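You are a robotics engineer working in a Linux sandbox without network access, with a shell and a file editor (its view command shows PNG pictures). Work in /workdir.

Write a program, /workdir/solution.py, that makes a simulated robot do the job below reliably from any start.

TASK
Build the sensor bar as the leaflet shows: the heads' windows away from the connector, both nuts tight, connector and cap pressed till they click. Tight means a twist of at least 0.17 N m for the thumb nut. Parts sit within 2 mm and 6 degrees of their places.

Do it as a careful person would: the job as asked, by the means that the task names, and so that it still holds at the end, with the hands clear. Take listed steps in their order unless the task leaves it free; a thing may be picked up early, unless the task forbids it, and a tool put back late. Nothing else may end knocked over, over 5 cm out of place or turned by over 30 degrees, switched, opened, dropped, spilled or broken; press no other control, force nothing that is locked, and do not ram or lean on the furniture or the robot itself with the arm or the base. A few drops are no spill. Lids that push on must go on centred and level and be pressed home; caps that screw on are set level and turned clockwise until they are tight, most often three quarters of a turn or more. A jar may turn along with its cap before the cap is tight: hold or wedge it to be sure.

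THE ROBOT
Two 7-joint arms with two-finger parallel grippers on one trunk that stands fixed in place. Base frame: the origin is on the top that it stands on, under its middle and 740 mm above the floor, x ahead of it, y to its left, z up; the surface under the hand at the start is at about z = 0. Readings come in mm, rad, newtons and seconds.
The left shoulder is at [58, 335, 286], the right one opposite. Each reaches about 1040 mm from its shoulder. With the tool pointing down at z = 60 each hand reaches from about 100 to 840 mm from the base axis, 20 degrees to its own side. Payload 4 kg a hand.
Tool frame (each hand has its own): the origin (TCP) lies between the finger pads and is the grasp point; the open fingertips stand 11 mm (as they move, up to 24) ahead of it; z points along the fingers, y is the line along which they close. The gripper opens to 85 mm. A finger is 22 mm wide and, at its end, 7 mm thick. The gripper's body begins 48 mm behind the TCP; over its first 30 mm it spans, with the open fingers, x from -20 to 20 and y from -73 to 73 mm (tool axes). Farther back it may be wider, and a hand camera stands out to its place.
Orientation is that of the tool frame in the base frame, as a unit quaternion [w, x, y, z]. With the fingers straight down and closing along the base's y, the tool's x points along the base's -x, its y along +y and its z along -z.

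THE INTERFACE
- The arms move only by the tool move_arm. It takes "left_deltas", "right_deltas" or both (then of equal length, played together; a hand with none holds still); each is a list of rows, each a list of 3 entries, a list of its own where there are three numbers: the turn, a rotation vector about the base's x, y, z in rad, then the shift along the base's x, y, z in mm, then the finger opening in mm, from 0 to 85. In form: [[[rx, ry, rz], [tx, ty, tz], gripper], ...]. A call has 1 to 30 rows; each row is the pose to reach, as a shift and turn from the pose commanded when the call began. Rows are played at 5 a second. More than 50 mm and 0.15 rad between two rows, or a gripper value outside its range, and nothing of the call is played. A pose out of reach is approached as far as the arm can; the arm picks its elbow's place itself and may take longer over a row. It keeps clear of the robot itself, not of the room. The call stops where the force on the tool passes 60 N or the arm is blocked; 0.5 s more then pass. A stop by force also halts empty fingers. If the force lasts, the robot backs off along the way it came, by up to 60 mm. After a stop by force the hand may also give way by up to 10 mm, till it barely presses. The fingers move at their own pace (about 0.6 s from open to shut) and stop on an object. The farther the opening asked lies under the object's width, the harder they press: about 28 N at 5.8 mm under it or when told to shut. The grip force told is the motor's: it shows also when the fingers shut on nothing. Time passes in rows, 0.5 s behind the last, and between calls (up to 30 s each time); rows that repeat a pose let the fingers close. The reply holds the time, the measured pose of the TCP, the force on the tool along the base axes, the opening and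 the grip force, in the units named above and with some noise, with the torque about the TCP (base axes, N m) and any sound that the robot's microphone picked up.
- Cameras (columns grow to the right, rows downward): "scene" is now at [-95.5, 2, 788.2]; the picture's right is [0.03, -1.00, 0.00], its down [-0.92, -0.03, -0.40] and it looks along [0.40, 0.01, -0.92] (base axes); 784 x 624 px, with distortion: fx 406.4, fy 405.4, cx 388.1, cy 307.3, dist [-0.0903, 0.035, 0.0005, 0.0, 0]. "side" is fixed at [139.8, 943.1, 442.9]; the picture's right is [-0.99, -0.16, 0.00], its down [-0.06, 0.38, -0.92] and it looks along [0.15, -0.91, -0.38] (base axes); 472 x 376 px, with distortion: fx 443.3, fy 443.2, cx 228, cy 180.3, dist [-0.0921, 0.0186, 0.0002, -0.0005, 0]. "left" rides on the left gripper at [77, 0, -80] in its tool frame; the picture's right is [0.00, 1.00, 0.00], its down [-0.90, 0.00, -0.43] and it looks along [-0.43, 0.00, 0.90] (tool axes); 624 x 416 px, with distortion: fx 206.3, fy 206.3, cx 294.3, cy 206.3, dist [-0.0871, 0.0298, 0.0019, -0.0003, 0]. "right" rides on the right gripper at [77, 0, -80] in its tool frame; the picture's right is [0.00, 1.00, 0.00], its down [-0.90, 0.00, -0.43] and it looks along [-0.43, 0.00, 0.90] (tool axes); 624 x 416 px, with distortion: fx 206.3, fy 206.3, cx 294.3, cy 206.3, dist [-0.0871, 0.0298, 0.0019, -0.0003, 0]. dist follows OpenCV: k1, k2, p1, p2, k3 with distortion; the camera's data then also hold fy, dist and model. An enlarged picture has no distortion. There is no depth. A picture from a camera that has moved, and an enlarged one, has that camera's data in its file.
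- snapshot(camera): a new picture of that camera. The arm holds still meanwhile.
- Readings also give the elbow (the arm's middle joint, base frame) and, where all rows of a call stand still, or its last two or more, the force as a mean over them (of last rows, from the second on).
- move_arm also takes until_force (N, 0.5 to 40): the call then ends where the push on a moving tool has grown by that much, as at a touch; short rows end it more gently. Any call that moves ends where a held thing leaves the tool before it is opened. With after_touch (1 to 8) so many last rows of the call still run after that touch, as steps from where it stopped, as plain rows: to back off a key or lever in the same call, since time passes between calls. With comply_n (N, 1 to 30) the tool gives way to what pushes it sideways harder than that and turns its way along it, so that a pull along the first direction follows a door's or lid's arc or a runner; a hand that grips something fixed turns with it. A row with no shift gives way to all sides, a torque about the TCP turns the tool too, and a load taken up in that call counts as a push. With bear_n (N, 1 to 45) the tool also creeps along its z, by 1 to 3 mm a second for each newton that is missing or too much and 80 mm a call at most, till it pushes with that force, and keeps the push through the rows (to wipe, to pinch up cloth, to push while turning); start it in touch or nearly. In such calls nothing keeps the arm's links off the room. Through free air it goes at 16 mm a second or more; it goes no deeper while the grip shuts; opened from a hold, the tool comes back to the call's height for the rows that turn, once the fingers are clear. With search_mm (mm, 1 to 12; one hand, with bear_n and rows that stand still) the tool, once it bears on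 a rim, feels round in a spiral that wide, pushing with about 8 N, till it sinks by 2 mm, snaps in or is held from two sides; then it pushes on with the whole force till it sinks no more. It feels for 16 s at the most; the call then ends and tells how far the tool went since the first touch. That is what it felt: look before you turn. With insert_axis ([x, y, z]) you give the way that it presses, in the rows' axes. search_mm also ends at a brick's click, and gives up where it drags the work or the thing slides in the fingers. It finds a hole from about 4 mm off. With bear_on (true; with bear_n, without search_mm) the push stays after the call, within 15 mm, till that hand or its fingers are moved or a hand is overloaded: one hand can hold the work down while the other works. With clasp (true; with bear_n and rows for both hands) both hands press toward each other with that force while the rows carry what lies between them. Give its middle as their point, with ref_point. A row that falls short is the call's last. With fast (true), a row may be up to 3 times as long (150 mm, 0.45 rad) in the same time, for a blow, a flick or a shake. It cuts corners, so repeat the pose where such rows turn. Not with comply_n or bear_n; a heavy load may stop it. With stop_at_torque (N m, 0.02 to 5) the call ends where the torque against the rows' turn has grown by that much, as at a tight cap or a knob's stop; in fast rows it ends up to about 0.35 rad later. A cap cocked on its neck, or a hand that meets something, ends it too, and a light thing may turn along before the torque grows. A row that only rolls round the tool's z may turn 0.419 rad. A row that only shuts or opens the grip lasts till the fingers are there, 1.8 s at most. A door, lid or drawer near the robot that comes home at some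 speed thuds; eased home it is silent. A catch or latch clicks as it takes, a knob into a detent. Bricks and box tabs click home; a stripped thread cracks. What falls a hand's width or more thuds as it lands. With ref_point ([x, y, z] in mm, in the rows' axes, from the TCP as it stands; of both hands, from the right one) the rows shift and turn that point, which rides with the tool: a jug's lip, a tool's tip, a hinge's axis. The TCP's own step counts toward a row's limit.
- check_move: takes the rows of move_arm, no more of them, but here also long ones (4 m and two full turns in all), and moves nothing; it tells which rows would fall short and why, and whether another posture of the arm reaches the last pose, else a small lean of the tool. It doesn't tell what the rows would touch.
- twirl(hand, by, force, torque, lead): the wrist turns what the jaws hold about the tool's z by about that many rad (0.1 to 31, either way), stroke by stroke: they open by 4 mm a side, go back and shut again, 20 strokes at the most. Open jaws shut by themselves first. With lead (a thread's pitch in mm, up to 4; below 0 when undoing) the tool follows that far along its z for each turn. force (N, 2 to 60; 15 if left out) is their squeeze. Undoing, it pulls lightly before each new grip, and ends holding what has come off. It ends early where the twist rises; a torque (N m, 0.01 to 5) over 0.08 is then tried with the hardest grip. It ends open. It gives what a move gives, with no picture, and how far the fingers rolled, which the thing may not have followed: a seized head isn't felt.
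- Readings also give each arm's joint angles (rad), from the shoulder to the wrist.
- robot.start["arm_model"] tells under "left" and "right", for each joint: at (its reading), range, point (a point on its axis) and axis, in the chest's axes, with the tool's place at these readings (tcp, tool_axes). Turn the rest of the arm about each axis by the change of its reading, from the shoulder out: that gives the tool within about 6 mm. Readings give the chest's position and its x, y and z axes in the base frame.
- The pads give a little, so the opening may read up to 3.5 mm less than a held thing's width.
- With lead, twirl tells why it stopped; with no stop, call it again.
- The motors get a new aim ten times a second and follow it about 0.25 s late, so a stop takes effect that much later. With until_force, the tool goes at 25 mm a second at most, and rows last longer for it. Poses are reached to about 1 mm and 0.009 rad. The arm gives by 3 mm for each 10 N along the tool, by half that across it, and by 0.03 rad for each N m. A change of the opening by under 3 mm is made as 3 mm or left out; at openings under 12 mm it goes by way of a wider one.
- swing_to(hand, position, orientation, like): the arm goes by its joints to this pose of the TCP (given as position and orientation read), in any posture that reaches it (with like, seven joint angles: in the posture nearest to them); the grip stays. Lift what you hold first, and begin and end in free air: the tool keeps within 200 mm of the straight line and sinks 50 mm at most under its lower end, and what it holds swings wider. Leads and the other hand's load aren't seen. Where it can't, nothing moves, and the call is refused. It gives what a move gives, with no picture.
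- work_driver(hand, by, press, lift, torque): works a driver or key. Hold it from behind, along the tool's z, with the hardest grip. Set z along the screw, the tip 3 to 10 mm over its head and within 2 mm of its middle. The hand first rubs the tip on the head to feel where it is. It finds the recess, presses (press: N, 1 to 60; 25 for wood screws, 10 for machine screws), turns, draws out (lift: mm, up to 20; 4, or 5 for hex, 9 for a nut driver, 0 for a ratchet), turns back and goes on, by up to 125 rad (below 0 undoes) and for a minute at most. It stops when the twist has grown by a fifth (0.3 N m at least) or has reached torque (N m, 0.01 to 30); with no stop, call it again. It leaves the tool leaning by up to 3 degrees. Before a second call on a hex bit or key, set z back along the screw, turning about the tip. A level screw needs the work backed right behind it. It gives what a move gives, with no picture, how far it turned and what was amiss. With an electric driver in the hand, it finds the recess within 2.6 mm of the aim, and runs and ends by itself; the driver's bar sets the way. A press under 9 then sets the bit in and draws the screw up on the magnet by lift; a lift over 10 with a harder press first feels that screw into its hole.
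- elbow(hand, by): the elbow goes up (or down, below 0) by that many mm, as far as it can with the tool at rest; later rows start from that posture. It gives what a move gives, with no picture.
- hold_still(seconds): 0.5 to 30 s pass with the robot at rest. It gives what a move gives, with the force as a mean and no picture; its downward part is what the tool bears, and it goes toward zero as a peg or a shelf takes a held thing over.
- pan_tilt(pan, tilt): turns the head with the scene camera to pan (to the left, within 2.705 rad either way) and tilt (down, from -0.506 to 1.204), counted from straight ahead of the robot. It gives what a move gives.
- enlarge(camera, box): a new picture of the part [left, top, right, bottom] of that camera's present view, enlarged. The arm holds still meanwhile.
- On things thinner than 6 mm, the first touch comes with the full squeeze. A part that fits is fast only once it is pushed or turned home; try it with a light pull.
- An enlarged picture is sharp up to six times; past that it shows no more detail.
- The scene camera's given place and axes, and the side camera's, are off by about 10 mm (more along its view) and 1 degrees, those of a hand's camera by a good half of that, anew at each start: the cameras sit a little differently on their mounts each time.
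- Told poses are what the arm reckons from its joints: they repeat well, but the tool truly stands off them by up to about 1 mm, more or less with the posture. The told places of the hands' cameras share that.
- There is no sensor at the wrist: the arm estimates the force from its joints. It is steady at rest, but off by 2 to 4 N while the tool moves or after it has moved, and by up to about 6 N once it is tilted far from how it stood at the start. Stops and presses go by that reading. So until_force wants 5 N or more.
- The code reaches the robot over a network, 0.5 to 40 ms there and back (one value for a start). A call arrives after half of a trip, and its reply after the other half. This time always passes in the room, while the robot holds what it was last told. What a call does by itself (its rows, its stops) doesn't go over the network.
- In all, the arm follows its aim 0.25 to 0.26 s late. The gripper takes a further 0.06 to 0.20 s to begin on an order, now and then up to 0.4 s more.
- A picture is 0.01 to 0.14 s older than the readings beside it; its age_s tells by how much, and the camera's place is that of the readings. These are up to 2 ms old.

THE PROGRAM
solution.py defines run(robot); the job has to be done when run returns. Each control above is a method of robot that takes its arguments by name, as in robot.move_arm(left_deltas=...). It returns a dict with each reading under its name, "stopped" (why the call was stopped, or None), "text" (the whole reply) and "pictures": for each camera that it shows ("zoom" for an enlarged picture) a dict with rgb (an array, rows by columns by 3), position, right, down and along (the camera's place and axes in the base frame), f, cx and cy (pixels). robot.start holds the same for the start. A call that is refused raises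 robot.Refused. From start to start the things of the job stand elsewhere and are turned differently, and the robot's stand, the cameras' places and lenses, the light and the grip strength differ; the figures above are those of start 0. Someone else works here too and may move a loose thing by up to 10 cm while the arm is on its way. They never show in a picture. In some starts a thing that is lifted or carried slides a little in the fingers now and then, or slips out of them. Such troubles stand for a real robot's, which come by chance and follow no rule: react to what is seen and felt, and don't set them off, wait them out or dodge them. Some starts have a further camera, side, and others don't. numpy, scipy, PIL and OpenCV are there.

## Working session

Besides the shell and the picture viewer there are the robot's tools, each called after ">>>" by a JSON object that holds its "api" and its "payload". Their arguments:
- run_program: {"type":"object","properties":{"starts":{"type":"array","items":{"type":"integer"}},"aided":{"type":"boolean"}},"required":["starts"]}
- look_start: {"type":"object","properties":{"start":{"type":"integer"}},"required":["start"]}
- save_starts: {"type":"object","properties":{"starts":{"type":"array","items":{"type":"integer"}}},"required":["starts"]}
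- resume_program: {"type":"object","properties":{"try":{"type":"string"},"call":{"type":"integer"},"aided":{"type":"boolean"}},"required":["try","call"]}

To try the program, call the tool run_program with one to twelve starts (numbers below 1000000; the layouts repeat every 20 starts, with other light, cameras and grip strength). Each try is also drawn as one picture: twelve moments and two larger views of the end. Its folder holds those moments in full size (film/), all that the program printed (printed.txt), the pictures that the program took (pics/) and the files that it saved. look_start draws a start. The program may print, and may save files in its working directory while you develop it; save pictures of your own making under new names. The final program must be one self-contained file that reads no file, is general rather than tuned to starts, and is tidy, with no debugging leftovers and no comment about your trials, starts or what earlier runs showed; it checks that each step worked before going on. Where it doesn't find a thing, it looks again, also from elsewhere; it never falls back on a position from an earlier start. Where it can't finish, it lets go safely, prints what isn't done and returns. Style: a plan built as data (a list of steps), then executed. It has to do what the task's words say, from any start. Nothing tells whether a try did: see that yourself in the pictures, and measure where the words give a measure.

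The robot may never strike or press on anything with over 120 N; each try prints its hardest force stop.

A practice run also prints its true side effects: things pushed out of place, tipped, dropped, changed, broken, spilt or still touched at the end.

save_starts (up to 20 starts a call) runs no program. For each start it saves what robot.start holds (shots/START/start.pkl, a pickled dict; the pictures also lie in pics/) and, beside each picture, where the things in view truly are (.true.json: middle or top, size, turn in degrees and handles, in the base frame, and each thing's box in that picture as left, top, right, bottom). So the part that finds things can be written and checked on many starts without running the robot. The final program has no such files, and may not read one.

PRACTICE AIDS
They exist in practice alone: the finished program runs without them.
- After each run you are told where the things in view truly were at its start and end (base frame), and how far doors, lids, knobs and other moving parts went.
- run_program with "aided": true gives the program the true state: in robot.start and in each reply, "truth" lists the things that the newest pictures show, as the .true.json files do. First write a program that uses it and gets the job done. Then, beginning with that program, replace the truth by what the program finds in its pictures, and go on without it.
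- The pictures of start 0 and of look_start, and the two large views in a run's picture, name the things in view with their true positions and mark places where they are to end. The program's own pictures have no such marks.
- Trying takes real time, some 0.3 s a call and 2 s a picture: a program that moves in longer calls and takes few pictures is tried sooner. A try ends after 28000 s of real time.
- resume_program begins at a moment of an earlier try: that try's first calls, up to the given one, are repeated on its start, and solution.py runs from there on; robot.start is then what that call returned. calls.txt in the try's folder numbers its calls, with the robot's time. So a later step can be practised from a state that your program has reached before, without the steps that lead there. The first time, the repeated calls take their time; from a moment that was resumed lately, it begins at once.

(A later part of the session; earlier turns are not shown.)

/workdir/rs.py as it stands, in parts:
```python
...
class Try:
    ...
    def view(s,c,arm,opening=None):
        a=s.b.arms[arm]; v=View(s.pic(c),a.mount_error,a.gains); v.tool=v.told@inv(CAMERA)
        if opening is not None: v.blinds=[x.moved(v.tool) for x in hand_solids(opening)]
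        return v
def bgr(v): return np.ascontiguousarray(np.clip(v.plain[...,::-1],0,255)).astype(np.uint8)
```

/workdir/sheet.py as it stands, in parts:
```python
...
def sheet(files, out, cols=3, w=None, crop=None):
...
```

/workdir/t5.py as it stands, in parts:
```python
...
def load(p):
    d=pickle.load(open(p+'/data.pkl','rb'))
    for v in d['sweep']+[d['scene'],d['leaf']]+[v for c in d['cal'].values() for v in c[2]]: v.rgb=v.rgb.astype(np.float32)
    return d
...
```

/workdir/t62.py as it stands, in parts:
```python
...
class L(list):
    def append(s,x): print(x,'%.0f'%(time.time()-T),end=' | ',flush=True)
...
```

```bash
cd /workdir; cat src/h_hands.py src/i_plan.py
```

```text
# ---------------------------------------------------------------- grasps

LEANS = (-44 * DEG, 56 * DEG)           # how far the tool can lean with its fingertips at the bench
SLANTING = (0, 15, -15, 30, -30)        # the leans, in degrees, at which a thing is taken to be moved
TIPPING = (55, 50, 45, -35, -40, -45)   # the leans, in degrees, at which a thing is taken to be stood up


@dataclass
class Grasp:
    tool: np.ndarray        # the tool's pose when the fingers have shut
    width: float
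    lean_after: float       # the tool's lean when it sets the thing down again
    cost: float
    opening: float = 0

    def way_in(self):
        """Where the tool starts, and where it pauses to look."""
        near = self.tool @ shift(z=-35)
        return [shift(z=70) @ near, near]


def level_way(yaw):
    return np.array([np.cos(yaw), np.sin(yaw), 0])


def tool_at(tips, yaw, lean, width, offset=0):
    """The tool with its fingertips' middle over a point, and their lower corner at its height."""
    lifted = shift(z=np.sin(abs(lean)) * FINGER + np.sin(lean) * -offset)
    return lifted @ above(tips, yaw, lean) @ shift(offset, 0, -fingertip(width))


def slants(kind, leans, offsets):
    """Pairs of a lean and an offset that keep the fingers' lower corner by a thing's middle, with costs."""
    for lean, offset in itertools.product(np.array(leans) * DEG, offsets):
        aside = offset + np.clip(16 * lean, -8, 8)
        if kind.long or abs(aside) < 9 and FINGER * np.sin(abs(lean)) - aside * np.sin(lean) < 2.5:
            yield lean, aside, 0.4 * abs(offset) + 12 * abs(lean)


def proper_grasps(thing, leans):
    """Grasps from above that hold an upright thing where it is meant to be held."""
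    kind = thing.kind
    tips, width = kind.hold
    for yaw in np.arange(0, 360, 180 if kind.repeat else 15) * DEG:
        for lean, aside, cost in slants(kind, leans, kind.offsets):
            yield Grasp(thing.pose @ tool_at((0, 0, tips), yaw, lean, width, aside), width, lean, cost)


def loose_grasps(thing, leans):
    """Grasps from above and any side, to get a thing out of a tight spot however it lies."""
    kind, points = thing.kind, thing.shape.points
    first = heading(thing.pose, 2 * (abs(thing.pose[2, 2]) < 0.7))
    for yaw, rise in itertools.product(first + np.arange(0, 360, 180 if kind.long else 15) * DEG, (1.5, 4.5)):
        width = np.ptp(points @ level_way(yaw + 90 * DEG))
        for lean, aside, cost in slants(kind, leans, np.multiply(OFFSETS, 5 if kind.long else 1)):
            tool = tool_at((*thing.middle[:2], thing.level + rise), yaw, lean, width, aside)
            load = replace(thing, pose=inv(tool) @ thing.pose)
            yield Grasp(tool, width, lean, cost + rise + 20 * angle_between(squared(load, 1), load.pose))


def tipping_grasps(thing, leans):
    """Slanting grasps that tip a thing by about a quarter turn toward standing upright."""
    kind, points, lying = thing.kind, thing.shape.points, thing.pose[2, 2] > -0.7
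    droop = -np.arcsin(thing.pose[2, 2]) if lying else 0
    if abs(droop) > 20 * DEG or -0.96 < thing.pose[2, 2] < -0.7:
        return
    height = kind.tipping + 12 * np.sin(droop) if lying else min(kind.tipping, 0)
    aheads = [heading(thing.pose, 2) + np.pi] if lying else (
        heading(thing.pose) + np.arange(0, 360, 180 if kind.repeat else 30) * DEG)
    for ahead, lean in itertools.product(aheads, np.array(leans) * DEG):
        way = level_way(ahead)
        width = np.ptp(points @ level_way(ahead + 90 * DEG))
        tips = thing.middle + way * (((points - thing.middle) @ way).max() - height - FINGER * np.cos(lean))
        tips[2] = thing.level + 1
        after = lean - np.sign(lean) * (90 * DEG + droop)
        if abs(after - np.clip(after, *LEANS)) < 8 * DEG:
            yield Grasp(tool_at(tips, ahead + np.pi * (lean > 0), lean, width), width, after,
                        20 * min(abs(lean - 55 * DEG), abs(lean + 25 * DEG)))


def pivot(point, lean):
    """A turn about the y direction through a point."""
    return frame(point) @ turn(y=lean) @ frame(-point)


def squared(thing, axis):
    """A thing's pose, turned about its middle till it lies flush against a plane across this axis."""
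    normal = thing.pose[axis, :3]
    flat = thing.kind.repeat or abs(normal[2]) > 0.7
    face = thing.pose[:3, :3] @ unit(normal * (abs(normal) == abs(normal).max() if flat else (1, 1, 0)))
    spin = unit(np.cross(face, np.eye(3)[axis])) * np.arccos(min(1, face[axis]))
    return nudge(frame(thing.middle), np.r_[0, 0, 0, spin]) @ frame(-thing.middle) @ thing.pose


def landing(arm):
    """The pose in which the load will rest at the origin, and that of the tool that sets it down."""
    load = arm.load
    rest = squared(replace(load, pose=above((0, 0, 0), 0, arm.lean) @ load.pose), 2)
    rest = load.kind.lying(frame(axes=rest[:3, :3]))
    tool = rest @ inv(load.pose)
    lean = np.arctan2(-tool[0, 2], -tool[2, 2])
    tool = turn(y=np.clip(lean, *LEANS) - lean) @ tool
    lowest = min(carry(tool, load.shape.points)[:, 2].min(),
                 carry(tool, hand_points(arm.opening)[0])[:, 2].min() - 0.8)
    return rest, shift(z=-lowest) @ tool


# ---------------------------------------------------------------- handling

# How unsure the pose of a small and of a long thing in the fingers is, in the tool's axes.
HELD = (0.3, 0.2, 1, 0, 0.012, 0), (1.5, 0.7, 1.5, 0.01, 0.04, 0.01)
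# How it may have slid there, from the likeliest on: across the fingers, downward, and about their grip.
SLIDES = [([0], [0], [0]), ([0], [-3, 3, 6, 9], [0]), ([0, -5, 5], [0, 4, 8], [0, -0.2, 0.2, -0.4, 0.4])]


class Fitter(Bench):
    """Takes things up and puts them in their places."""

    def passages(self, room, poses, hand):
        """Postures at the first pose from which the tool can move on through the others."""
        for start in room.arm.postures(poses[0]):
            joints = start
            for pose in poses:
                joints = room.arm.solve(pose, joints)
                if joints is None or room.spare(joints, hand) < 0:
                    break
            else:
                yield start

    def roomy(self, thing, grasps, arm):
        """The grasps that have room and haven't failed twice, each as far open as fits, the best first."""
        room, failed, options = self.room(arm, thing), self.failures_at(thing), []
        for grasp in grasps:
            failures = sum(angle_between(grasp.tool, tool) < 0.5 for tool in failed)
            for margin in (5, 2.5) if failures < 2 else ():
                opening = grasp.width + 2 * margin
                gap = min(room.gap(carry(grasp.tool, points), needs)
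                          for points, needs in map(hand_points, (opening, grasp.width)))
                if gap > 0:
                    cost = grasp.cost - margin - min(gap, 4) + angle_between(grasp.tool, arm.pose)
                    options.append(replace(grasp, opening=opening, cost=cost + 6 * failures))
                    break
        return sorted(options, key=lambda grasp: grasp.cost)

    def feasible(self, thing, arms, grasps):
        """The grasps that these arms can make with the thing in sight, the best first: arm, grasp, posture."""
        grasps = self.roomy(thing, grasps, arms[0]) if arms else []
        for arm in arms:
            room = self.room(arm, thing)
            for grasp in grasps:
                poses = grasp.way_in() + [grasp.tool, shift(z=60) @ grasp.tool]
                if in_sight((poses[1] @ CAMERA)[:3, 3], thing.middle, room.solids, 1):
                    for joints in itertools.islice(self.passages(room, poses, hand_points(grasp.opening)), 2):
                        yield arm, grasp, joints

    def onward_grasps(self, thing, placers, leans=TIPPING):
        """Grasps that take an upright thing to the bar, or that tip any other."""
        arms = self.nearest_arms(thing.middle)
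        if thing.upright:
            return self.feasible(thing, [arm for arm in arms if arm in placers], proper_grasps(thing, [0]))
        return self.feasible(thing, arms, tipping_grasps(thing, leans))

    def other_grasps(self, thing):
        """Grasps that only serve to put a thing somewhere else."""
        arms = self.nearest_arms(thing.middle)
        if thing.upright:
            yield from self.feasible(thing, arms, proper_grasps(thing, SLANTING))
        yield from self.feasible(thing, arms, loose_grasps(thing, SLANTING))

    def reach_for(self, grasps):
        """Brings a hand over the first of these grasps that it has a way to; gives arm and grasp, or None."""
        for arm, grasp, joints in itertools.islice(grasps, 12):
            with contextlib.suppress(NoWay):
                arm.grip(grasp.opening)
                self.enter(arm, [joints])
                return arm, grasp
        return None

    def take(self, thing, arm, grasp):
        """Takes hold of the thing that the hand is over."""
        self.failures.append(grasp.tool)
        views = [arm.look(around(thing.shape, 12))]
        arm.go(grasp.way_in()[1], until_force=12)
        views.append(arm.look(around(thing.shape, 12)))
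        views = [view.behind(self.solids(thing)) for view in views]
        found = refine(thing, views if thing.kind.long else views[1:])
        if fit(thing.kind.shape, found.pose, views[1:], LYING, 1).score < 0.33:
            raise Trouble(f"the {thing.name} isn't where it was")
        tool = found.pose @ inv(thing.pose) @ grasp.tool
        arm.go(tool @ shift(z=-22), until_force=8)
        if not arm.slide(tool, 4, until_force=8):
            if apart(arm.pose, tool) > 2:
                raise Trouble(f"the fingers have met something on their way to the {thing.name}")
            arm.go(arm.pose @ shift(z=-1.5))
        arm.grip(0)
        load = Thing(thing.name, inv(arm.pose) @ found.pose)
        load.pose = shift(y=-load.middle[1]) @ squared(load, 1)
        if not min(thing.kind.hold[1], np.ptp(load.shape.points[:, 1])) - 4.5 < arm.opening < grasp.width + 2.5:
            raise Trouble(f"the fingers have missed the {thing.name}")
        if thing.upright and not thing.kind.repeat:
            load.pose = load.pose @ turn(z=-heading(DOWN @ load.pose))
        self.things.remove(thing)
        self.failures.pop()
        arm.load, arm.taken, arm.held, arm.lean = load, load.pose, arm.opening, grasp.lean_after

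    def view_load(self, arm):
        return arm.look(carry(arm.pose, around(arm.load.shape, 12)))

    def measure_load(self, arm, views):
        """Finds out how the load sits in the fingers."""
        load, tool = arm.load, views[0].tool
        views = views if load.kind.long else views[:1]
        found = Fit(tool @ arm.taken, 0, -1)
        for slides in SLIDES:
            slack = HELD[load.kind.long or slides is SLIDES[-1]]
            guesses = [shift(z=-drop) @ tool @ shift(x) @ pivot(load.middle, lean) @ arm.taken
                       for x, drop, lean in itertools.product(*slides)]
            fits = [fit(load.kind.shape, guess, views, slack, 3, tool[:3, :3]) for guess in guesses]
            best = max(fits, key=SUPPORT)
            if best.support > found.support + 0.15:
                found = best
            if found.score > 0.55:
                break
        if found.score < 0.3:
            raise Trouble(f"the {load.name} isn't seen in the fingers")
        load.pose = inv(tool) @ found.pose
        if load.kind.long:
            arm.taken = load.pose

    def let_go(self, arm, pose):
        """Leaves the load, which comes to lie in this pose."""
        self.things.insert(0, Thing(arm.load.name, pose))
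        arm.release()

    def free_places(self, arm, tool, takers):
        """Frames on the bare bench with room all round: the handiest for this tool pose and the takers first."""
        grid = np.array([(x, self.bar[1, 3] + y, 6) for x in range(120, 541, 30) for y in range(-540, 541, 30)])
        strain = {one: abs(norm(grid[:, :2] - one.foot[:2], axis=1) - 440) for one in self.arms}
        awkward = np.all([strain[one] > 170 for one in takers], 0)
        costs = 0.1 * strain[arm] + 0.04 * norm(grid - arm.pose[:3, 3], axis=1) + 60 * awkward
        solids, places = self.solids(), []
        for yaw in np.arange(0, 360, 30) * DEG:
            line = grid[:, None] + np.outer(np.linspace(-0.5, 0.5, 9), arm.load.kind.size * level_way(yaw))
            free = np.min([solid.distance(line.reshape(-1, 3)) for solid in solids], 0).reshape(-1, 9).min(1)
            total = costs + 12 * angle_between(turn(z=yaw) @ tool, arm.pose) - 0.6 * np.minimum(free, 75)
            places += [(cost, shift(x, y) @ turn(z=yaw))
                       for cost, (x, y, _) in zip(total[free > 30], grid[free > 30])]
        return [place for _, place in sorted(places, key=operator.itemgetter(0))]

    def set_aside(self, arm, placers):
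        """Sets the load down on the bare bench, where it is easy to take for one of these arms."""
        room, options = self.room(arm), []
        rest, tool = landing(arm)
        back = tool @ shift(z=-30)
        for place in self.free_places(arm, tool, placers if rest[2, 2] > 0.7 else self.arms):
            if sum(apart(place, other) < 70 for other, _ in options) < 2:
                poses = [place @ pose for pose in (shift(z=50) @ tool, tool, back, shift(z=60) @ back)]
                joints = next(self.passages(room, poses, hand_points(arm.opening + 10)), None)
                onward = self.onward_grasps(Thing(arm.load.name, place @ rest), placers, TIPPING[:1])
                if joints is not None and any(onward):
                    options.append((place, joints))
            if len(options) == 8:
                break
        options.sort(key=lambda option: arm.effort(option[1]) // 1)
        place = options[self.convey(arm, [joints for _, joints in options])][0]
        with contextlib.suppress(Trouble):
            self.measure_load(arm, [self.view_load(arm)])
        rest, tool = landing(arm)
        arm.go(shift(z=10) @ place @ tool, 10, until_force=8)
        arm.slide(shift(z=-0.6) @ place @ tool, 2, until_force=5)
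        self.let_go(arm, place @ rest)

    # at the bar

    def placers(self, step):
        """The arms that reach a step's seat."""
        tips = carry(self.bar @ step.seat, (0, 0, KINDS[step.name].hold[0] + 24))
        return [arm for arm in self.arms if all(
            any(True for _ in arm.postures(above(tips + (0, 0, rise), heading(self.bar) + yaw)))
            for rise in (0, 110) for yaw in (0, np.pi))]

    def measure_bar(self, arm, views, but=None):
        """Finds out where the bar stands by this arm's reckoning; tells whether it is seen."""
        if arm.load:
            views = [view.behind(arm.load.shape.moved(view.tool).solids) for view in views]
        found = fit(self.built(but), arm.bar, views, (1.5, 1.5, 1, 0.003, 0.003, 0.005), 2.5)
        if found.score > 0.3:
            arm.bar = found.pose
        return found.score > 0.3

    def view_seat(self, arm, step, high):
        """Views of the whole bar, and close up of a seat with what is up to this high over it."""
        kind = KINDS[step.name]
        end = np.sign(carry(inv(self.bar) @ arm.pose, CAMERA[:3, 3])[0]) * STUDS[1]
        close = area((end, 0), (35, 35), 0, high) if kind.long else area((0, 0), (24, 24), 0, high)
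        return [arm.look(carry(self.bar @ step.seat, close)),
                arm.look(carry(self.bar, area((15, 0), (140, 45), 0, 60)))]

    def approach(self, arm, step):
        """Carries the load to over its seat, or beside it if it would hide the bar; gives the seat."""
        load, room = arm.load, self.room(arm)
        seats = [step.seat @ turn(z=yaw * DEG) for yaw in range(0, 360, load.kind.repeat or 180)]
        seats.sort(key=lambda seat: -(seat @ inv(load.pose))[0, 0] * step.seat[0, 3])
        options = []
        for seat, aside in itertools.product(seats, (-55, 55) if load.kind.long else (0,)):
            poses = [arm.bar @ shift(0, y, step.rise + z) @ seat @ inv(load.pose)
                     for y, z in ((aside, 25), (0, 12), (0, 4))]
            options += [(seat, joints) for joints in itertools.islice(
                self.passages(room, poses, hand_points(arm.opening)), 2)]
        if not step.seat[0, 3]:
            options.sort(key=lambda option: arm.effort(option[1]))
        return options[self.convey(arm, [joints for _, joints in options])][0]

    def line_up(self, arm, step):
        """Brings the load exactly over its seat; gives the tool's pose that seats it."""
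        arm.bar = flattened(arm.bar)
        load, seat = arm.load, self.approach(arm, step)
        high = step.rise + 12 + load.kind.shape.points[:, 2].max()
        views = self.view_seat(arm, step, high) if load.kind.long else [self.view_load(arm)]
        self.measure_load(arm, views)
        seen = load.kind.long and self.measure_bar(arm, views)
        goal = arm.bar @ seat @ inv(load.pose)
        arm.go(shift(z=step.rise + 12) @ goal, 15, until_force=8)
        for _ in range(4):
            views = self.view_seat(arm, step, high)
            self.measure_load(arm, views)
            seen = self.measure_bar(arm, views) or seen
            last, goal = goal, arm.bar @ seat @ inv(load.pose)
            arm.go(shift(z=step.rise + 12) @ goal)
            if apart(last, goal) < 1.5 and angle_between(last, goal) < 0.02:
                break
        if not seen:
            raise Trouble("the bar isn't seen")
        return goal

    def put_in(self, arm, step):
        """Lowers the load into its seat, as far as it goes without force."""
        deep_enough = step.stop + np.clip((step.rise - step.stop) / 2, 1.5, 3)
        for _ in range(3):
            goal = self.line_up(arm, step)
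            arm.go(shift(z=step.rise + 4) @ goal, 4, until_force=8)
            arm.slide(shift(z=step.stop - 1) @ goal, 2, until_force=8)
            if arm.pose[2, 3] - goal[2, 3] > step.stop + 1.5:
                arm.bear(10, search_mm=2)
            if arm.clicked or arm.pose[2, 3] - goal[2, 3] < deep_enough:
                return goal
            arm.go(shift(z=step.rise + 15) @ goal, 10)
        raise Trouble(f"the {step.name} doesn't go in")

    def sits(self, arm, step):
        """Whether this arm's camera sees a step's part in its place."""
        shape = KINDS[step.name].shape
        views = self.view_seat(arm, step, shape.points[:, 2].max())
        seen = self.measure_bar(arm, [view.behind(step.shape.moved(arm.bar).solids) for view in views], step)
        views = [view.behind(self.built(step).moved(arm.bar).solids) for view in views]
        seat = arm.bar @ step.seat
        found = fit(shape, seat, views, (1, 1, 0.5, 0.02, 0.02, 0.04), 3)
        due, shown = (views[0].project(carry(pose, shape.points)) for pose in (seat, found.pose))
        miss = norm(shown - due, axis=1) / views[0].scale(carry(seat, shape.points))
        return seen and found.score > 0.3 and miss.max() < 2

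    def inspect(self, step):
        """Whether a step's part is seen in its place, from one side or another."""
        place = carry(self.bar @ step.seat, KINDS[step.name].shape.points).max(0)
        place[:2] = (self.bar @ step.seat)[:2, 3]
        for side in range(2):
            with contextlib.suppress(NoWay):
                if self.sits(self.face(place, 230, side), step):
                    return True
        return False

    def fetch(self, step):
        """Gets a step's part into a hand, upright; gives the arm."""
        placers = self.placers(step)
        for _ in range(5):
            thing = self.locate(step.name)
            onward = self.reach_for(self.onward_grasps(thing, placers))
            found = onward or self.reach_for(self.other_grasps(thing))
            if not found:
                self.failures.append(frame(thing.middle))
                raise Trouble(f"no hand can get at the {step.name}")
            arm, grasp = found
            self.take(thing, arm, grasp)
            if onward and thing.upright:
                return arm
            self.set_aside(arm, placers)
        raise Trouble(f"the {step.name} won't come to hand")

    def do(self, step):
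        """Fetches a step's part, fits it, and makes sure that it sits."""
        arm = self.fetch(step)
        arm.clicked = False
        goal = arm.bar @ step.seat @ inv(arm.load.pose)
        if not (step.finish and apart(arm.pose, goal) < step.stop + 3):     # else it is half fitted already
            goal = self.put_in(arm, step)
        if step.finish:
            step.finish(arm, goal)
        self.done.append(step)
        arm.release()
        if not (self.sits(arm, step) or self.inspect(step)):
            self.reject(step)

    def reject(self, step):
        """Counts a part as loose again; not one that has been made fast, as that would lift the bar."""
        if not step.finish:
            self.done.remove(step)
            self.things.insert(0, Thing(step.name, self.bar @ step.seat))
        raise Trouble(f"the {step.name} isn't seen in its place")

    def look_over(self, coming):
        """Checks the small parts that lie loose in the bar, while the long one that is to cover them is aside."""
        aside = any(thing.name == coming.name and thing.level < 15 for thing in self.things)
        if KINDS[coming.name].long and aside:
            for step in itertools.takewhile(lambda step: not KINDS[step.name].long, self.done[::-1]):
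                if not step.finish and not self.inspect(step):
                    self.reject(step)

    def recover(self, carrying):
        """Empties the hands and lifts them clear; a load is carried to the bench, or else put down where it is."""
        for arm in self.arms:
            load = arm.load
            if load and arm.opening < arm.held - 4:
                arm.load, self.lost[load.name] = None, carry(arm.pose, load.middle)
            elif load and carrying and arm.order == 0:
                self.set_aside(arm, self.arms)
            elif load:
                if arm.order == 0:
                    arm.slide(shift(z=-arm.pose[2, 3]) @ arm.aim, 4, until_force=6)
                self.let_go(arm, arm.pose @ load.pose)
            if arm not in self.parked:
                arm.grip(max(arm.order, min(OPEN, arm.opening + 8)))
                arm.slide(shift(z=max(0, 130 - arm.pose[2, 3])) @ arm.aim, 15, until_force=15)


# ---------------------------------------------------------------- the job

def press(arm, goal):
    """Presses the load home till it clicks."""
    for force in (18, 26, 36):
        if not arm.clicked:
            arm.bear(force)
    if not arm.clicked:
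        raise Trouble(f"the {arm.load.name} doesn't click")


def screw(arm, goal):
    """Turns the load down its thread till it is tight: 0.17 N m, and more if the grip allows."""
    for enough in [0.21] * 8 + [0.18] * 2:
        if arm.twirl(0.25) >= enough:
            return
        arm.go(frame(goal[:3, 3] + (0, 0, 1), arm.aim[:3, :3]), 4, until_force=8)
    raise Trouble(f"the {arm.load.name} doesn't get tight")


@dataclass(eq=False)
class Step:
    name: str               # the part
    seat: np.ndarray        # its place in the bar's frame
    entry: float            # the height at which it meets what guides it there
    stop: float = 0         # how far over its seat it comes to rest by itself
    finish: object = None   # what takes it the rest of the way

    @property
    def rise(self):
        return self.entry - self.seat[2, 3]

    @property
    def shape(self):
        return KINDS[self.name].shape.moved(self.seat)


PLAN = [
    Step("board", shift(0, 0, BASE_TOP), STUD_TOP),
    *[Step("head", shift(x, 0, 26), 29) for x in POCKETS],
    Step("connector", shift(SOCKET, 0, 12.3), 21, 3, press),
    Step("baffle", shift(0, 0, 21), STUD_TOP),
    *[Step(f"{colour} lens", shift(x, 0, 40), 45)
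      for colour, x in zip(("red", "green", "yellow", "purple"), SEATS)],
    Step("cover", shift(0, 0, 45), STUD_TOP),
    *[Step("nut", shift(x, 0, 53), STUD_TOP, 6, screw) for x in STUDS],
    Step("cap", shift(SOCKET, 0, 30), 41, 5, press),
]
TRIES = 8       # for each step


def work(fitter):
    """Goes through the plan; a step that fails is cleared up and tried again."""
    tries = collections.Counter()
    while fitter.to_do():
        step = fitter.to_do()[0]
        tries[step] += 1
        if tries[step] > TRIES:
            raise Trouble(f"the {step.name} has failed {TRIES} times")
        try:
            fitter.look_over(step)
            fitter.do(step)
        except Trouble as trouble:
            print(f"Trouble with the {step.name}: {trouble}.")
            persist(fitter.recover, (True, True, False))


def run(robot):
    fitter = Fitter(robot)
    try:
        persist(fitter.survey, (0, 30))
        work(fitter)
    except Trouble as trouble:
        print(f"Giving up: {trouble}.")
    finally:
        with contextlib.suppress(Trouble):
            persist(fitter.recover, (True, False))
            for arm in fitter.arms:
                fitter.park(arm)
        left = ", ".join(step.name for step in fitter.to_do())
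        print(f"Not fitted: {left}." if left else "The sensor bar is built.")
```

```bash
cd /workdir; cat src/e_arm.py; cat rs.py; cat t65.py
```

```text
# ---------------------------------------------------------------- arms

DOWN = turn(y=np.pi)
LOOK = 25.5 * DEG
CAMERA = frame((77, 0, -80), [[0, -np.cos(LOOK), -np.sin(LOOK)], [1, 0, 0],
                              [0, -np.sin(LOOK), np.cos(LOOK)]])
WRIST = 309.5           # from the wrist's bend to the TCP
FINGER = 11             # half a finger's width
OPEN = 85
GIVE = 0.4              # how far the arm gives for each newton along the fingers


def fingertip(opening):
    """How far the fingertips stand ahead of the TCP at this opening."""
    return 0.97 * np.sqrt(57.15 ** 2 - (opening / 2 - 4.9) ** 2) - 30.95


def hand_solids(opening):
    """Fingers, links and palm in the tool's frame."""
    tip, gap = fingertip(opening), opening / 2
    solids = [slab(76, 86, -150, -58)]
    for side in (-1, 1):
        finger = [(FINGER, gap, tip), (FINGER, gap + 7, tip), (FINGER, gap + 14, tip - 9),
                  (FINGER, gap + 14, tip - 40), (FINGER, gap, tip - 40)]
        links = [(14, gap, tip - 38), (14, gap + 32, tip - 41), (20, 73, -62), (20, 4, -75),
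                 (20, gap, tip - 50)]
        solids += [Solid([(x * half, side * y, z) for half, y, z in corners for x in (-1, 1)])
                   for corners in (finger, links)]
    return solids


@functools.lru_cache(64)
def hand_points(opening):
    """Points on the hand's skin in the tool's frame, and the room that each needs."""
    tip, gap = fingertip(opening), opening / 2
    fingers = [(x, side * (gap + y), tip - back) for side in (-1, 1) for x in np.linspace(-11, 11, 5)
               for y, back in ((0, 0), (3.5, 0), (7, 0), (0, 9), (13, 9), (0, 22), (13, 22), (13, 36))]
    links = [(x, side * y, z) for side in (-1, 1) for x in (-15, 0, 15)
             for y, z in ((gap + 16, tip - 40), (gap + 31, tip - 43), (72, -60))]
    body = [circle(45, z, corners=10) for z in (-75, -120, -170, -220)]
    boxes = [oblong(34, 30, z, 86)[::2] for z in (-75, -112)] + [
        oblong(26, 40, z, -50)[::2] for z in (-72, -120)] + [oblong(30, 90, -155, 58)[::2]]
    rest = np.concatenate([links] + body + boxes)
    return np.r_[fingers, rest], np.r_[np.full(len(fingers), 0.6), np.full(len(rest), 5.0)]


def skin(shape):
    """Points on the box around a shape."""
    low, high = shape.points.min(0), shape.points.max(0)
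    return np.array(list(itertools.product(*(
        np.linspace(a, b, int((b - a) / 25) + 2) for a, b in zip(low, high)))))


def above(point, yaw, lean=0):
    """The tool at a point, pointing down, its camera toward yaw + 180 degrees and raised by lean."""
    return frame(point) @ turn(z=yaw) @ DOWN @ turn(y=lean)


class Arm:
    """One arm with its hand and camera."""

    def __init__(self, robot, side):
        self.robot, self.side = robot, side
        self.outward = 1 if side == "left" else -1
        model = robot.start["arm_model"][side]
        chest = frame(robot.start["chest position"], np.transpose(robot.start["chest axes"]))
        self.zero = np.array(model["at"])
        self.limits = np.array(model["range"]) + (0.1, -0.1)
        self.limits[3] = 0.3, model["range"][3][1] - 0.05
        self.pivots = carry(chest, model["point"])
        self.hinges = unit(np.array(model["axis"]) @ chest[:3, :3].T)
        self.end = chest @ frame(model["tcp"], np.transpose(model["tool_axes"]))
        self.foot = self.pivots[0] * (1, 1, 0)
        self.mount_error = np.eye(4)
        self.bar = None             # the bar's pose by this arm's reckoning
        self.gains = 1              # the camera's colour balance
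        self.load = None            # the thing in the fingers, with its pose in the tool's frame
        self.held = 0               # the opening that the load was taken with
        self.taken = None           # the load's pose as it was taken, or has slid to
        self.lean = 0               # the lean with which the tool is to set it down
        self.clicked = False        # whether something has been heard to snap in
        self.bias = np.zeros(3)     # from the told TCP to where the camera's data put it
        self.order = OPEN           # the opening that was last asked for
        self.read(robot.start)
        self.aim = self.pose        # the pose that was last asked for

    # kinematics

    def chain(self, joints):
        """The joints' places and axes, and the tool's pose, at these angles."""
        axes, place = np.eye(3), np.zeros(3)
        pivots, hinges = np.empty((7, 3)), np.empty((7, 3))
        for i, angle in enumerate(joints - self.zero):
            pivots[i], hinges[i] = axes @ self.pivots[i] + place, axes @ self.hinges[i]
            axes = axes @ rotation(self.hinges[i] * angle)
            place = pivots[i] - axes @ self.pivots[i]
        return pivots, hinges, frame(place, axes) @ self.end

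    def solve(self, pose, seed):
        """Joint angles near the seed, with its elbow roll, that reach a pose; or None."""
        joints, free = np.array(seed, float), [0, 1, 3, 4, 5, 6]
        for _ in range(25):
            pivots, hinges, tool = self.chain(joints)
            miss = between(tool, pose) * (1, 1, 1, 300, 300, 300)
            if norm(miss) < 0.2:
                inside = (joints > self.limits[:, 0]) & (joints < self.limits[:, 1])
                return joints if inside.all() and abs(joints[5]) > 0.2 else None
            slope = np.c_[np.cross(hinges, tool[:3, 3] - pivots), 300 * hinges][free]
            step = np.linalg.solve(slope @ slope.T + 25 * np.eye(6), slope @ miss)
            joints[free] += step / max(1, 1.5 * abs(step[:5]).max())
            joints = (joints + np.pi) % (2 * np.pi) - np.pi
        return None

    def postures(self, pose):
        """Joint angles that reach a pose with the elbow up and the wrist not turned over."""
        reach = carry(pose, (0, 0, -WRIST)) - self.foot - (0, 0, 286)
        if not 238 < norm(reach) < 728:
            return
        bend = np.arccos((reach @ reach - 421 ** 2 - 314 ** 2) / (2 * 421 * 314))
        lean = np.arccos(reach[2] / norm(reach)) - np.arcsin(314 * np.sin(bend) / norm(reach))
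        swing = -self.outward * np.arctan2(reach[1], reach[0])
        for roll in (0, -0.5, 0.5, -1, 1):
            joints = self.solve(pose, [swing + roll / 2, lean, roll, bend, 0, 1, 0])
            if joints is not None and abs(joints[4]) < 1.8:
                yield joints

    def effort(self, joints):
        """How far a posture is from the present one, and from a plain one."""
        return norm((joints - self.joints) * (1, 1, 1, 1, 1, 1, 0.3)) + abs(joints[2])

    def links(self, joints):
        """Balls along the arm from the shoulder to the wrist, as x, y, z, radius."""
        pivots, _, tool = self.chain(joints)
        corners = [pivots[1], pivots[3], pivots[5], carry(tool, (0, 0, -200))]
        line = np.concatenate([np.linspace(a, b, n, endpoint=False)
                               for a, b, n in zip(corners, corners[1:], (8, 7, 3))])
        return np.c_[line, np.r_[75, 68, np.full(5, 58), 62, 65, np.full(6, 52), 58, 50, 48]], tool

    def outline(self):
        """Points on the hand and its load in the tool's frame, and the room that each needs."""
        points, room = hand_points(self.opening)
        if self.load:
            load = skin(self.load.shape)
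            points, room = np.r_[points, load], np.r_[room, np.full(len(load), 2.0)]
        return points, room

    # motion

    def ask(self, control, **arguments):
        try:
            return control(**arguments)
        except self.robot.Refused as why:
            raise NoWay(f"the robot has refused: {why}") from None

    def read(self, reply):
        w, x, y, z = reply[self.side + "_orientation"]
        self.pose = frame(self.bias + reply[self.side + "_position"],
                          Rotation.from_quat([x, y, z, w]).as_matrix())
        self.joints = np.array(reply[self.side + "_joint angles"])
        self.opening = reply[self.side + "_opening"]
        self.force = np.array(reply[self.side + "_force"])
        self.stopped, self.text = reply["stopped"], reply["text"]
        self.clicked |= bool(re.search(r"heard:.*(snap|click)", self.text))

    def feel_load(self):
        if self.load and self.opening < self.held - 4:
            raise Trouble(f"the {self.load.name} has slipped out of the fingers")

    def play(self, steps, **how):
        """Plays steps from the aim; tells whether they ran to their end."""
        rows = [[list(step[3:]), list(step[:3]), float(self.order)] for step in steps]
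        self.read(self.ask(self.robot.move_arm, **{self.side + "_deltas": rows}, **how))
        last = steps[-1]
        if self.stopped and "row's line" in self.stopped and norm(last[:3]) > 0:
            last = last * (between(self.aim, self.pose)[:3] @ last[:3]) / (last[:3] @ last[:3])
        self.aim = nudge(self.aim, last)
        miss = between(self.aim, self.pose)
        if norm(miss[:3]) > 3 or norm(miss[3:]) > 0.03:
            self.aim = self.pose
        elif not how:
            self.aim = nudge(self.aim, 0.3 * miss)
        self.feel_load()
        return not self.stopped

    def slide(self, pose, pace=30, **how):
        """Moves straight to a pose, `pace` mm a row; tells whether it got there."""
        step = between(self.aim, pose)
        count = int(np.clip(np.ceil(norm(step[:3]) / pace), 1, 28))
        count = max(count, int(np.ceil(norm(step[3:]) / 0.12)))
        steps = [step * (i + 1) / count for i in range(count)]
        return self.play(steps + [step], **how) and apart(self.pose, pose) < 4

    def go(self, pose, pace=30, **how):
        if not (self.slide(pose, pace, **how) or not self.stopped and self.slide(pose, pace, **how)):
            raise Trouble(f"the {self.side} hand stopped short: {self.stopped}")

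    def bear(self, force, **how):
        """Presses along the fingers with this force, then eases off."""
        self.play([np.zeros(6)] * 2, bear_n=force, **how)
        self.aim = self.pose @ shift(z=GIVE * max(0, -self.force @ self.pose[:3, 2] - 2))
        self.slide(self.pose)

    def grip(self, opening):
        self.order = opening
        self.play([np.zeros(6)] * 2)

    def release(self):
        """Opens the fingers and draws back."""
        self.load = None
        self.grip(self.held + 10)
        self.go(self.aim @ shift(z=-30), 10)
        self.go(shift(z=60) @ self.aim)

    def twirl(self, torque):
        """Turns the load clockwise by a few strokes; gives the twist at which it has stopped, or 0."""
        self.read(self.ask(self.robot.twirl, hand=self.side, by=10, force=15, torque=torque, lead=PITCH))
        self.aim, stopped = self.pose, self.stopped or ""
        self.grip(self.held + 10)
        if "shut on nothing" in stopped:
            raise Trouble(f"the fingers have lost the {self.load.name}")
        slipped = re.search(r"at about ([\d.]+) N m", stopped)
        return torque if "rose to the torque" in stopped else float(slipped[1]) if slipped else 0

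    def swings(self, postures):
        """Goes through these postures; tells whether the robot had a way to each."""
        for joints in postures:
            pose = self.chain(joints)[2]
            x, y, z, w = Rotation.from_matrix(pose[:3, :3]).as_quat()
            try:
                self.read(self.ask(self.robot.swing_to, hand=self.side, position=list(pose[:3, 3]),
                                   orientation=[w, x, y, z], like=list(joints)))
            except NoWay:
                return False
            self.aim = self.pose
            self.feel_load()
            if self.stopped:
                raise Trouble(f"the {self.side} arm was stopped: {self.stopped}")
        return True

    # pictures

    def look(self, points):
        """An enlarged picture of these points."""
        box = box_around(self.robot.start["pictures"][self.side],
                         self.pose @ CAMERA @ self.mount_error, points)
        view = View(self.ask(self.robot.enlarge, camera=self.side, box=box)["pictures"]["zoom"],
                    self.mount_error, self.gains)
        view.tool = view.told @ inv(CAMERA)
        change = 0.5 * (view.tool[:3, 3] - self.pose[:3, 3])
        self.bias = self.bias + change
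        self.pose, self.aim = frame(change) @ self.pose, frame(change) @ self.aim
        view.blinds = [solid.moved(view.tool) for solid in hand_solids(self.opening)]
        return view


def box_around(lens, camera, points):
    """The part of a camera's plain picture that shows these points."""
    size = np.array(lens["rgb"].shape[1::-1])
    local = carry(inv(camera), points)
    flat = np.clip(local[:, :2] / np.maximum(local[:, 2:], 1), -1.7, 1.7)
    square = np.minimum((flat ** 2).sum(1, keepdims=True), 3.5)
    k1, k2 = lens.get("dist", (0, 0))[:2]
    pixels = flat * (1 + k1 * square + k2 * square ** 2) * lens["f"] + (lens["cx"], lens["cy"])
    low = np.clip(pixels.min(0) - 4, 0, size - 40)
    high = np.clip(pixels.max(0) + 4, low + 10, size)
    grow = np.maximum(size / 7 - (high - low), 0) / 2
    return [int(edge) for edge in np.r_[np.maximum(low - grow, 0), np.minimum(high + grow, size)]]

"""rebuilds a bench from the pictures of a real-file try"""
from dbg import *
import core,os
class Try:
    def __init__(s,run):
        s.d=d=glob.glob(f'/workdir/runs/{run}*')[0]; s.n=int(d.split('start')[-1])
        calls=[l.split() for l in open(d+'/calls.txt')]
        fs=sorted(glob.glob(d+'/pics/*_zoom.png'),key=lambda f:int(f.split('/')[-1].split('_')[0]))
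        en=[int(c[0]) for c in calls if c[3]=='enlarge']; s.f=dict(zip(en[len(en)-len(fs):],fs))
        class R: start=pickle.load(open(f'/workdir/shots/{s.n%20}/start.pkl','rb'))
        s.b=b=Fitter(R)
        if os.path.exists(d+'/cal.pkl'): cal=pickle.load(open(d+'/cal.pkl','rb'))
        else:
            cal=[]; groups=[[]]
            for c in list(s.f)[1:30]:
                z=s.pic(c)['position'][2]
                if z<400: groups[-1].append(c)
                elif groups[-1]: groups.append([])
            for g in groups[:2]:
                vs=[View(s.pic(c),np.eye(4)) for c in g]
                y=np.median([v.told[1,3]+v.told[1,2]*(15-v.told[2,3])/v.told[2,2] for v in vs]); y0=round((y+0)/50)*50+15
                best=None
                for yy in (y0,y0-50,y0+50):
                    try: m,j=solve_mount([View(s.pic(c),np.eye(4)) for c in g],shift(315,yy)@turn(z=-90*DEG)); break
                    except Trouble: pass
                cal.append((m,j,MAT/np.median([np.median(v.plain.reshape(-1,3),0) for v in vs],0)))
            pickle.dump(cal,open(d+'/cal.pkl','wb'))
        for a,c in zip(b.arms,cal): a.mount_error,a.bar,a.gains=c; b.bar=a.bar
        b.leaflet=[]
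    def pic(s,c):
        f=s.f[c]; j=json.load(open(f[:-3]+'json')); j['rgb']=cv2.imread(f)[...,::-1].copy(); return j
    def view(s,c,arm,opening=None):
        a=s.b.arms[arm]; v=View(s.pic(c),a.mount_error,a.gains); v.tool=v.told@inv(CAMERA)
        if opening is not None: v.blinds=[x.moved(v.tool) for x in hand_solids(opening)]
        return v
def bgr(v): return np.ascontiguousarray(np.clip(v.plain[...,::-1],0,255)).astype(np.uint8)
from rs import *
T=Try('049_start804'); b=T.b; st=PLAN[9]; b.done=[s for s in PLAN[:11] if s is not st]; arm=b.arms[0]; ims=[]
t=Thing(st.name,b.bar@st.seat); b.things=[t]; print(pp(t.pose))
print(b.update(t,T.view(486,0,50)),pp(t.pose)); v=T.view(487,0,50)
print(b.update(t,v,True),pp(t.pose)); r=refine(t,[v.behind(b.solids(t))]); print(r.score,pp(r.pose))
cs=[c for c in T.f if 487<c<500]; print(cs)
for c in cs[:2]:
    v=T.view(c,0,23); r=refine(t,[v.behind(b.solids(t))]); print(c,v.tool[:3,3],r.score,pp(r.pose)); ims.append(draw(v,t.kind.shape,r.pose,bgr(v),n=80))
sheet(ims,'v/s.png',3)
```

```bash
cd /workdir; d=$(ls -d runs/049*808); cat $d/printed.txt; sed -n 180,235p $d/calls.txt | cut -c1-200
```

```text
Trouble with the head: the fingers have missed the head.
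Trouble with the head: the fingers have missed the head.
Trouble with the head: the fingers have missed the head.
Trouble with the head: the fingers have missed the head.
Trouble with the head: the head isn't where it was.
Trouble with the head: the fingers have missed the head.
Trouble with the head: the head isn't where it was.
Trouble with the red lens: the red lens has slipped out of the fingers.
The sensor bar is built.
180 379.7 s swing_to
181 383.1 s swing_to
182 385.4 s swing_to
183 389.4 s swing_to
184 391.8 s swing_to
185 394.1 s swing_to
186 396.3 s swing_to
187 396.3 s enlarge
188 399.6 s move_arm
189 399.7 s enlarge
190 401.2 s move_arm
191 403.1 s move_arm
192 404.4 s move_arm
193 405.3 s move_arm
194 409.3 s move_arm
195 411.6 s swing_to
196 411.6 s enlarge
197 411.9 s enlarge
198 417.0 s move_arm
199 425.4 s swing_to
200 425.4 s enlarge
201 428.8 s move_arm
202 428.8 s enlarge
203 430.3 s move_arm
204 432.2 s move_arm
205 433.5 s move_arm
206 434.4 s move_arm
207 438.4 s move_arm
208 441.7 s swing_to
209 441.7 s enlarge
210 442.0 s enlarge
211 446.5 s move_arm
212 449.7 s swing_to
213 449.7 s enlarge
214 453.1 s move_arm
215 453.1 s enlarge
216 454.7 s move_arm
217 456.6 s move_arm
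218 457.9 s move_arm
219 458.8 s move_arm
220 462.7 s move_arm
221 465.1 s swing_to
222 465.1 s enlarge
223 465.6 s enlarge
224 470.8 s move_arm
225 482.0 s swing_to
226 482.0 s enlarge
227 485.4 s move_arm
228 485.4 s enlarge
229 486.8 s move_arm
230 488.7 s move_arm
231 490.1 s move_arm
232 491.5 s move_arm
233 495.4 s move_arm
234 496.9 s swing_to
235 496.9 s enlarge
```

```bash
cd /workdir; cat > solution.py <<'E'
def run(robot):
    print(robot.start["text"])
E
cat > t66.py <<'E'
from rs import *
T=Try('049_start808'); b=T.b; ims=[]
for c in (187,189,196,197,200,202):
    v=T.view(c,1,23); print(c,np.round(v.tool[:3,3],1), np.round(v.tool[:3,2],3)); ims.append(bgr(v))
sheet(ims,'v/s.png',3)
E
export OMP_NUM_THREADS=1 OPENBLAS_NUM_THREADS=1; python3 t66.py; ls runs | tail -12; cat shots/8/pics/*scene*.true.json | python3 -c "
import json,sys
j=json.load(sys.stdin)
for t in (j if isinstance(j,list) else j.get('things',j)): print(t)
" | cut -c1-250 | grep -i head
```

```text
187 [ 249.8 -317.   149.4] [ 0. -0. -1.]
189 [ 250.7 -314.1   82.3] [-0. -0. -1.]
196 [ 260.7 -290.4  127.1] [-0. -0. -1.]
197 [ 260.6 -290.6  127.1] [-0. -0. -1.]
200 [ 249.8 -313.5  148.5] [ 0.  0. -1.]
202 [ 250.9 -312.8   83. ] [ 0.  0. -1.]
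047_start709
047_start711
047_start712
048_start707
049_start701
049_start707
049_start804
049_start808
049_start810
049_start813
049_start814
049_start815
{'name': 'sensor head', 'centre': [250.0, -314.0, 24.0], 'size': [21.0, 13.0, 10.0], 'yaw': -88.0, 'tilt': 0, 'foot_top_z': [19.0, 29.0], 'box': [476, 313, 486, 320]}
{'name': 'sensor head', 'centre': [252.0, -364.0, 24.0], 'size': [21.0, 13.0, 10.0], 'yaw': -88.0, 'tilt': 0, 'foot_top_z': [19.0, 29.0], 'box': [494, 311, 504, 318]}
{'name': 'sensor head', 'centre': [254.0, -414.0, 24.0], 'size': [21.0, 13.0, 10.0], 'yaw': -88.0, 'tilt': 0, 'foot_top_z': [19.0, 29.0], 'box': [512, 307, 522, 314]}
{'name': 'sensor head', 'centre': [256.0, -464.0, 24.0], 'size': [21.0, 13.0, 10.0], 'yaw': -88.0, 'tilt': 0, 'foot_top_z': [19.0, 29.0], 'box': [529, 305, 539, 312]}
```

View /workdir/v/s.png

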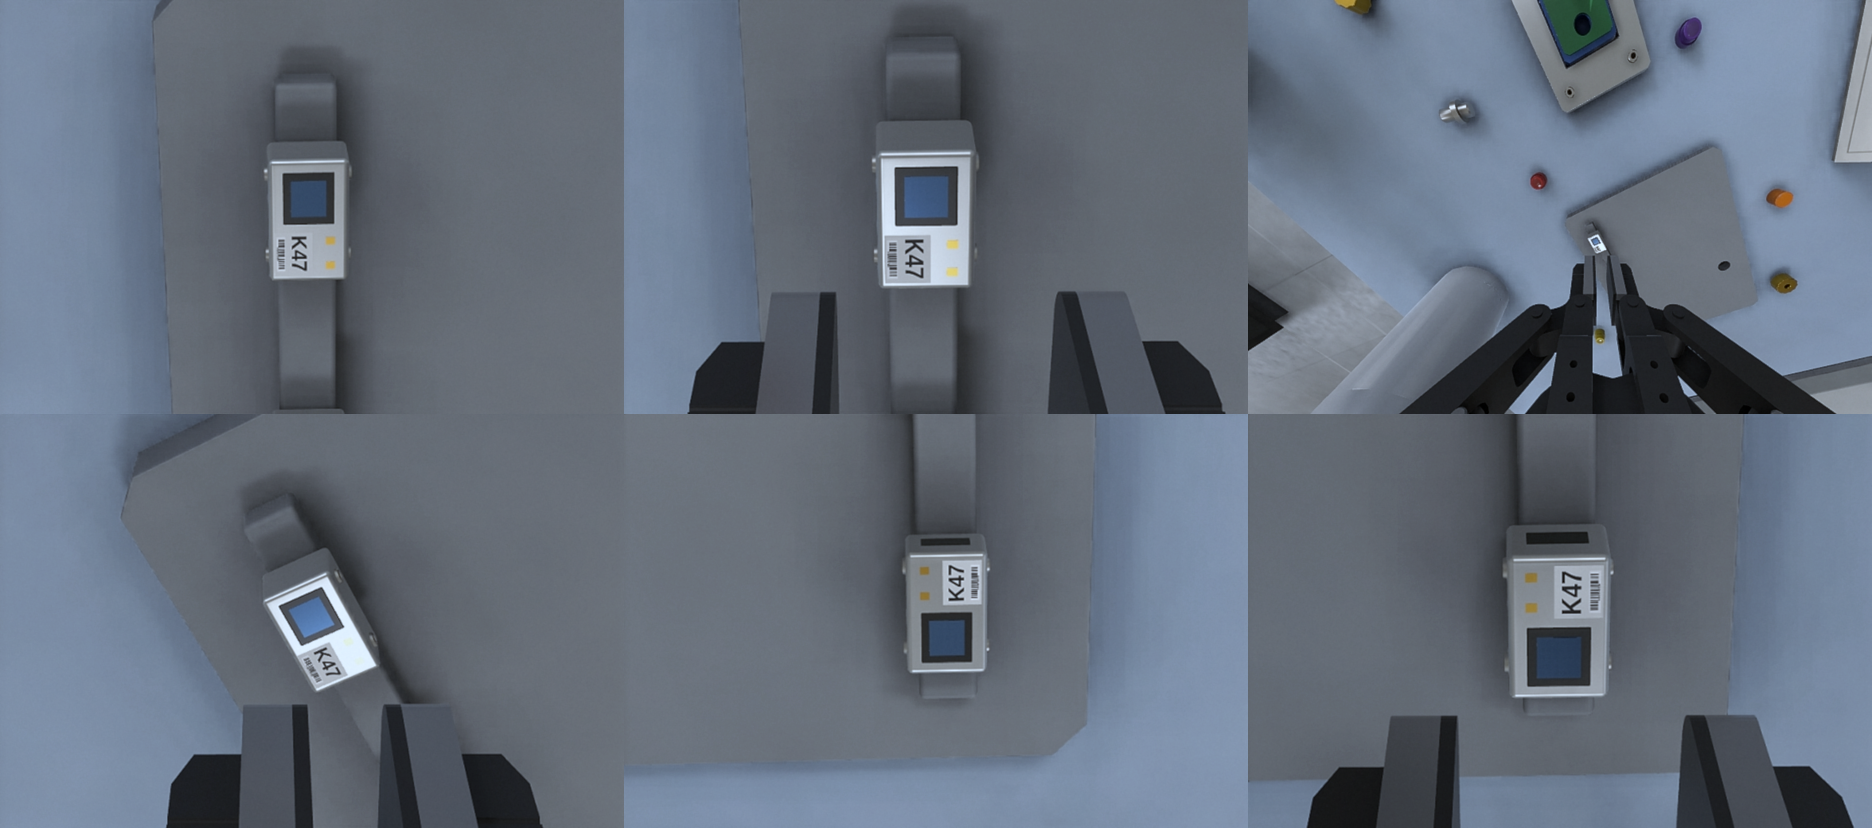

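>>> {"api": "resume_program", "payload": {"try": "049_start808", "call": 192}}

```text
start 808: the program ran to its end; ended at 404 s after 0 calls; force stops 0; side effects: sb head0 is still touched; picture: runs/050_start808/film.png
truly, at the start (base frame, mm): circuit board middle [294.0, 276.0, 17.0], turned -111.0 degrees; light baffle middle [463.0, 169.0, 12.0], turned 154.0 degrees; cover plate middle [220.0, 309.0, 16.0], turned -111.0 degrees; sensor head middle [250.0, -314.0, 24.0], turned -88.0 degrees; red lens middle [222.0, -232.0, 8.0], turned -137.0 degrees; sensor head middle [252.0, -364.0, 24.0], turned -88.0 degrees; green lens middle [462.0, -136.0, 8.0], turned 31.0 degrees; sensor head middle [254.0, -414.0, 24.0], turned -88.0 degrees; yellow lens middle [185.0, -471.0, 8.0], turned 24.0 degrees; sensor head middle [256.0, -464.0, 24.0], turned -88.0 degrees; purple lens middle [389.0, -182.0, 8.0], turned -67.0 degrees; thumb nut middle [167.0, -47.0, 7.0], turned 38.0 degrees; thumb nut middle [436.0, -476.0, 7.0], turned 84.0 degrees; round connector middle [188.0, -147.0, 10.0], turned 167.0 degrees; connector cap middle [442.0, -356.0, 7.0], turned 75.0 degrees; leaflet middle [622.0, -149.0, 133.0], turned -99.0 degrees
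truly, at the end (base frame, mm): circuit board middle [315.0, -50.0, 24.0], turned -90.0 degrees; light baffle middle [463.0, 169.0, 12.0], turned 154.0 degrees; cover plate middle [220.0, 309.0, 16.0], turned -111.0 degrees; sensor head middle [251.0, -314.0, 24.0], turned -88.0 degrees; red lens middle [222.0, -232.0, 8.0], turned -137.0 degrees; sensor head middle [252.0, -364.0, 24.0], turned -88.0 degrees; green lens middle [462.0, -136.0, 8.0], turned 31.0 degrees; sensor head middle [316.0, 15.0, 31.0], turned -91.0 degrees; yellow lens middle [185.0, -471.0, 8.0], turned 24.0 degrees; sensor head middle [316.0, -21.0, 31.0], turned -90.0 degrees; purple lens middle [389.0, -182.0, 8.0], turned -67.0 degrees; thumb nut middle [167.0, -47.0, 7.0], turned 38.0 degrees; thumb nut middle [436.0, -476.0, 7.0], turned 84.0 degrees; round connector middle [188.0, -147.0, 10.0], turned 167.0 degrees; connector cap middle [442.0, -356.0, 7.0], turned 75.0 degrees; small parts rack middle [313.0, -387.0, 10.0], turned -88.0 degrees
clock: 404.4
left_position: [250.3, -312.4, 52.7]
left_orientation: [-0.001, 0.698, 0.716, -0.001]
left_force: [-0.8, 0.2, 3.9]
left_mean force: [-0.77, 0.15, 3.13]
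left_moment: [0.09, -0.09, 0.0]
left_opening: 0.0
left_grasp_force: 28.2
left_joint angles: [1.279, 1.107, -0.002, 0.827, 0.0, 1.208, -2.878]
left_elbow: [173.0, -29.1, 474.0]
right_position: [-88.0, -705.5, 233.5]
right_orientation: [0.002, -0.385, 0.923, 0.0]
right_force: [1.1, -1.4, 2.1]
right_mean force: [1.3, -1.49, 1.99]
right_moment: [0.18, 0.11, -0.07]
right_opening: 22.8
right_grasp_force: 0.0
right_joint angles: [-1.904, 0.3, 0.063, 1.749, -0.024, 1.094, -0.375]
right_elbow: [14.0, -446.0, 688.3]
left joints allow a turn about the tool's z of: [6.283, -0.349]
chest position: [0.0, -0.1, 285.8]
chest axes: [[1.0, 0.0, 0.0], [0.0, 1.0, 0.0], [0.0, 0.0, 1.0]]
head pan, tilt: [-0.002, 1.159]
```

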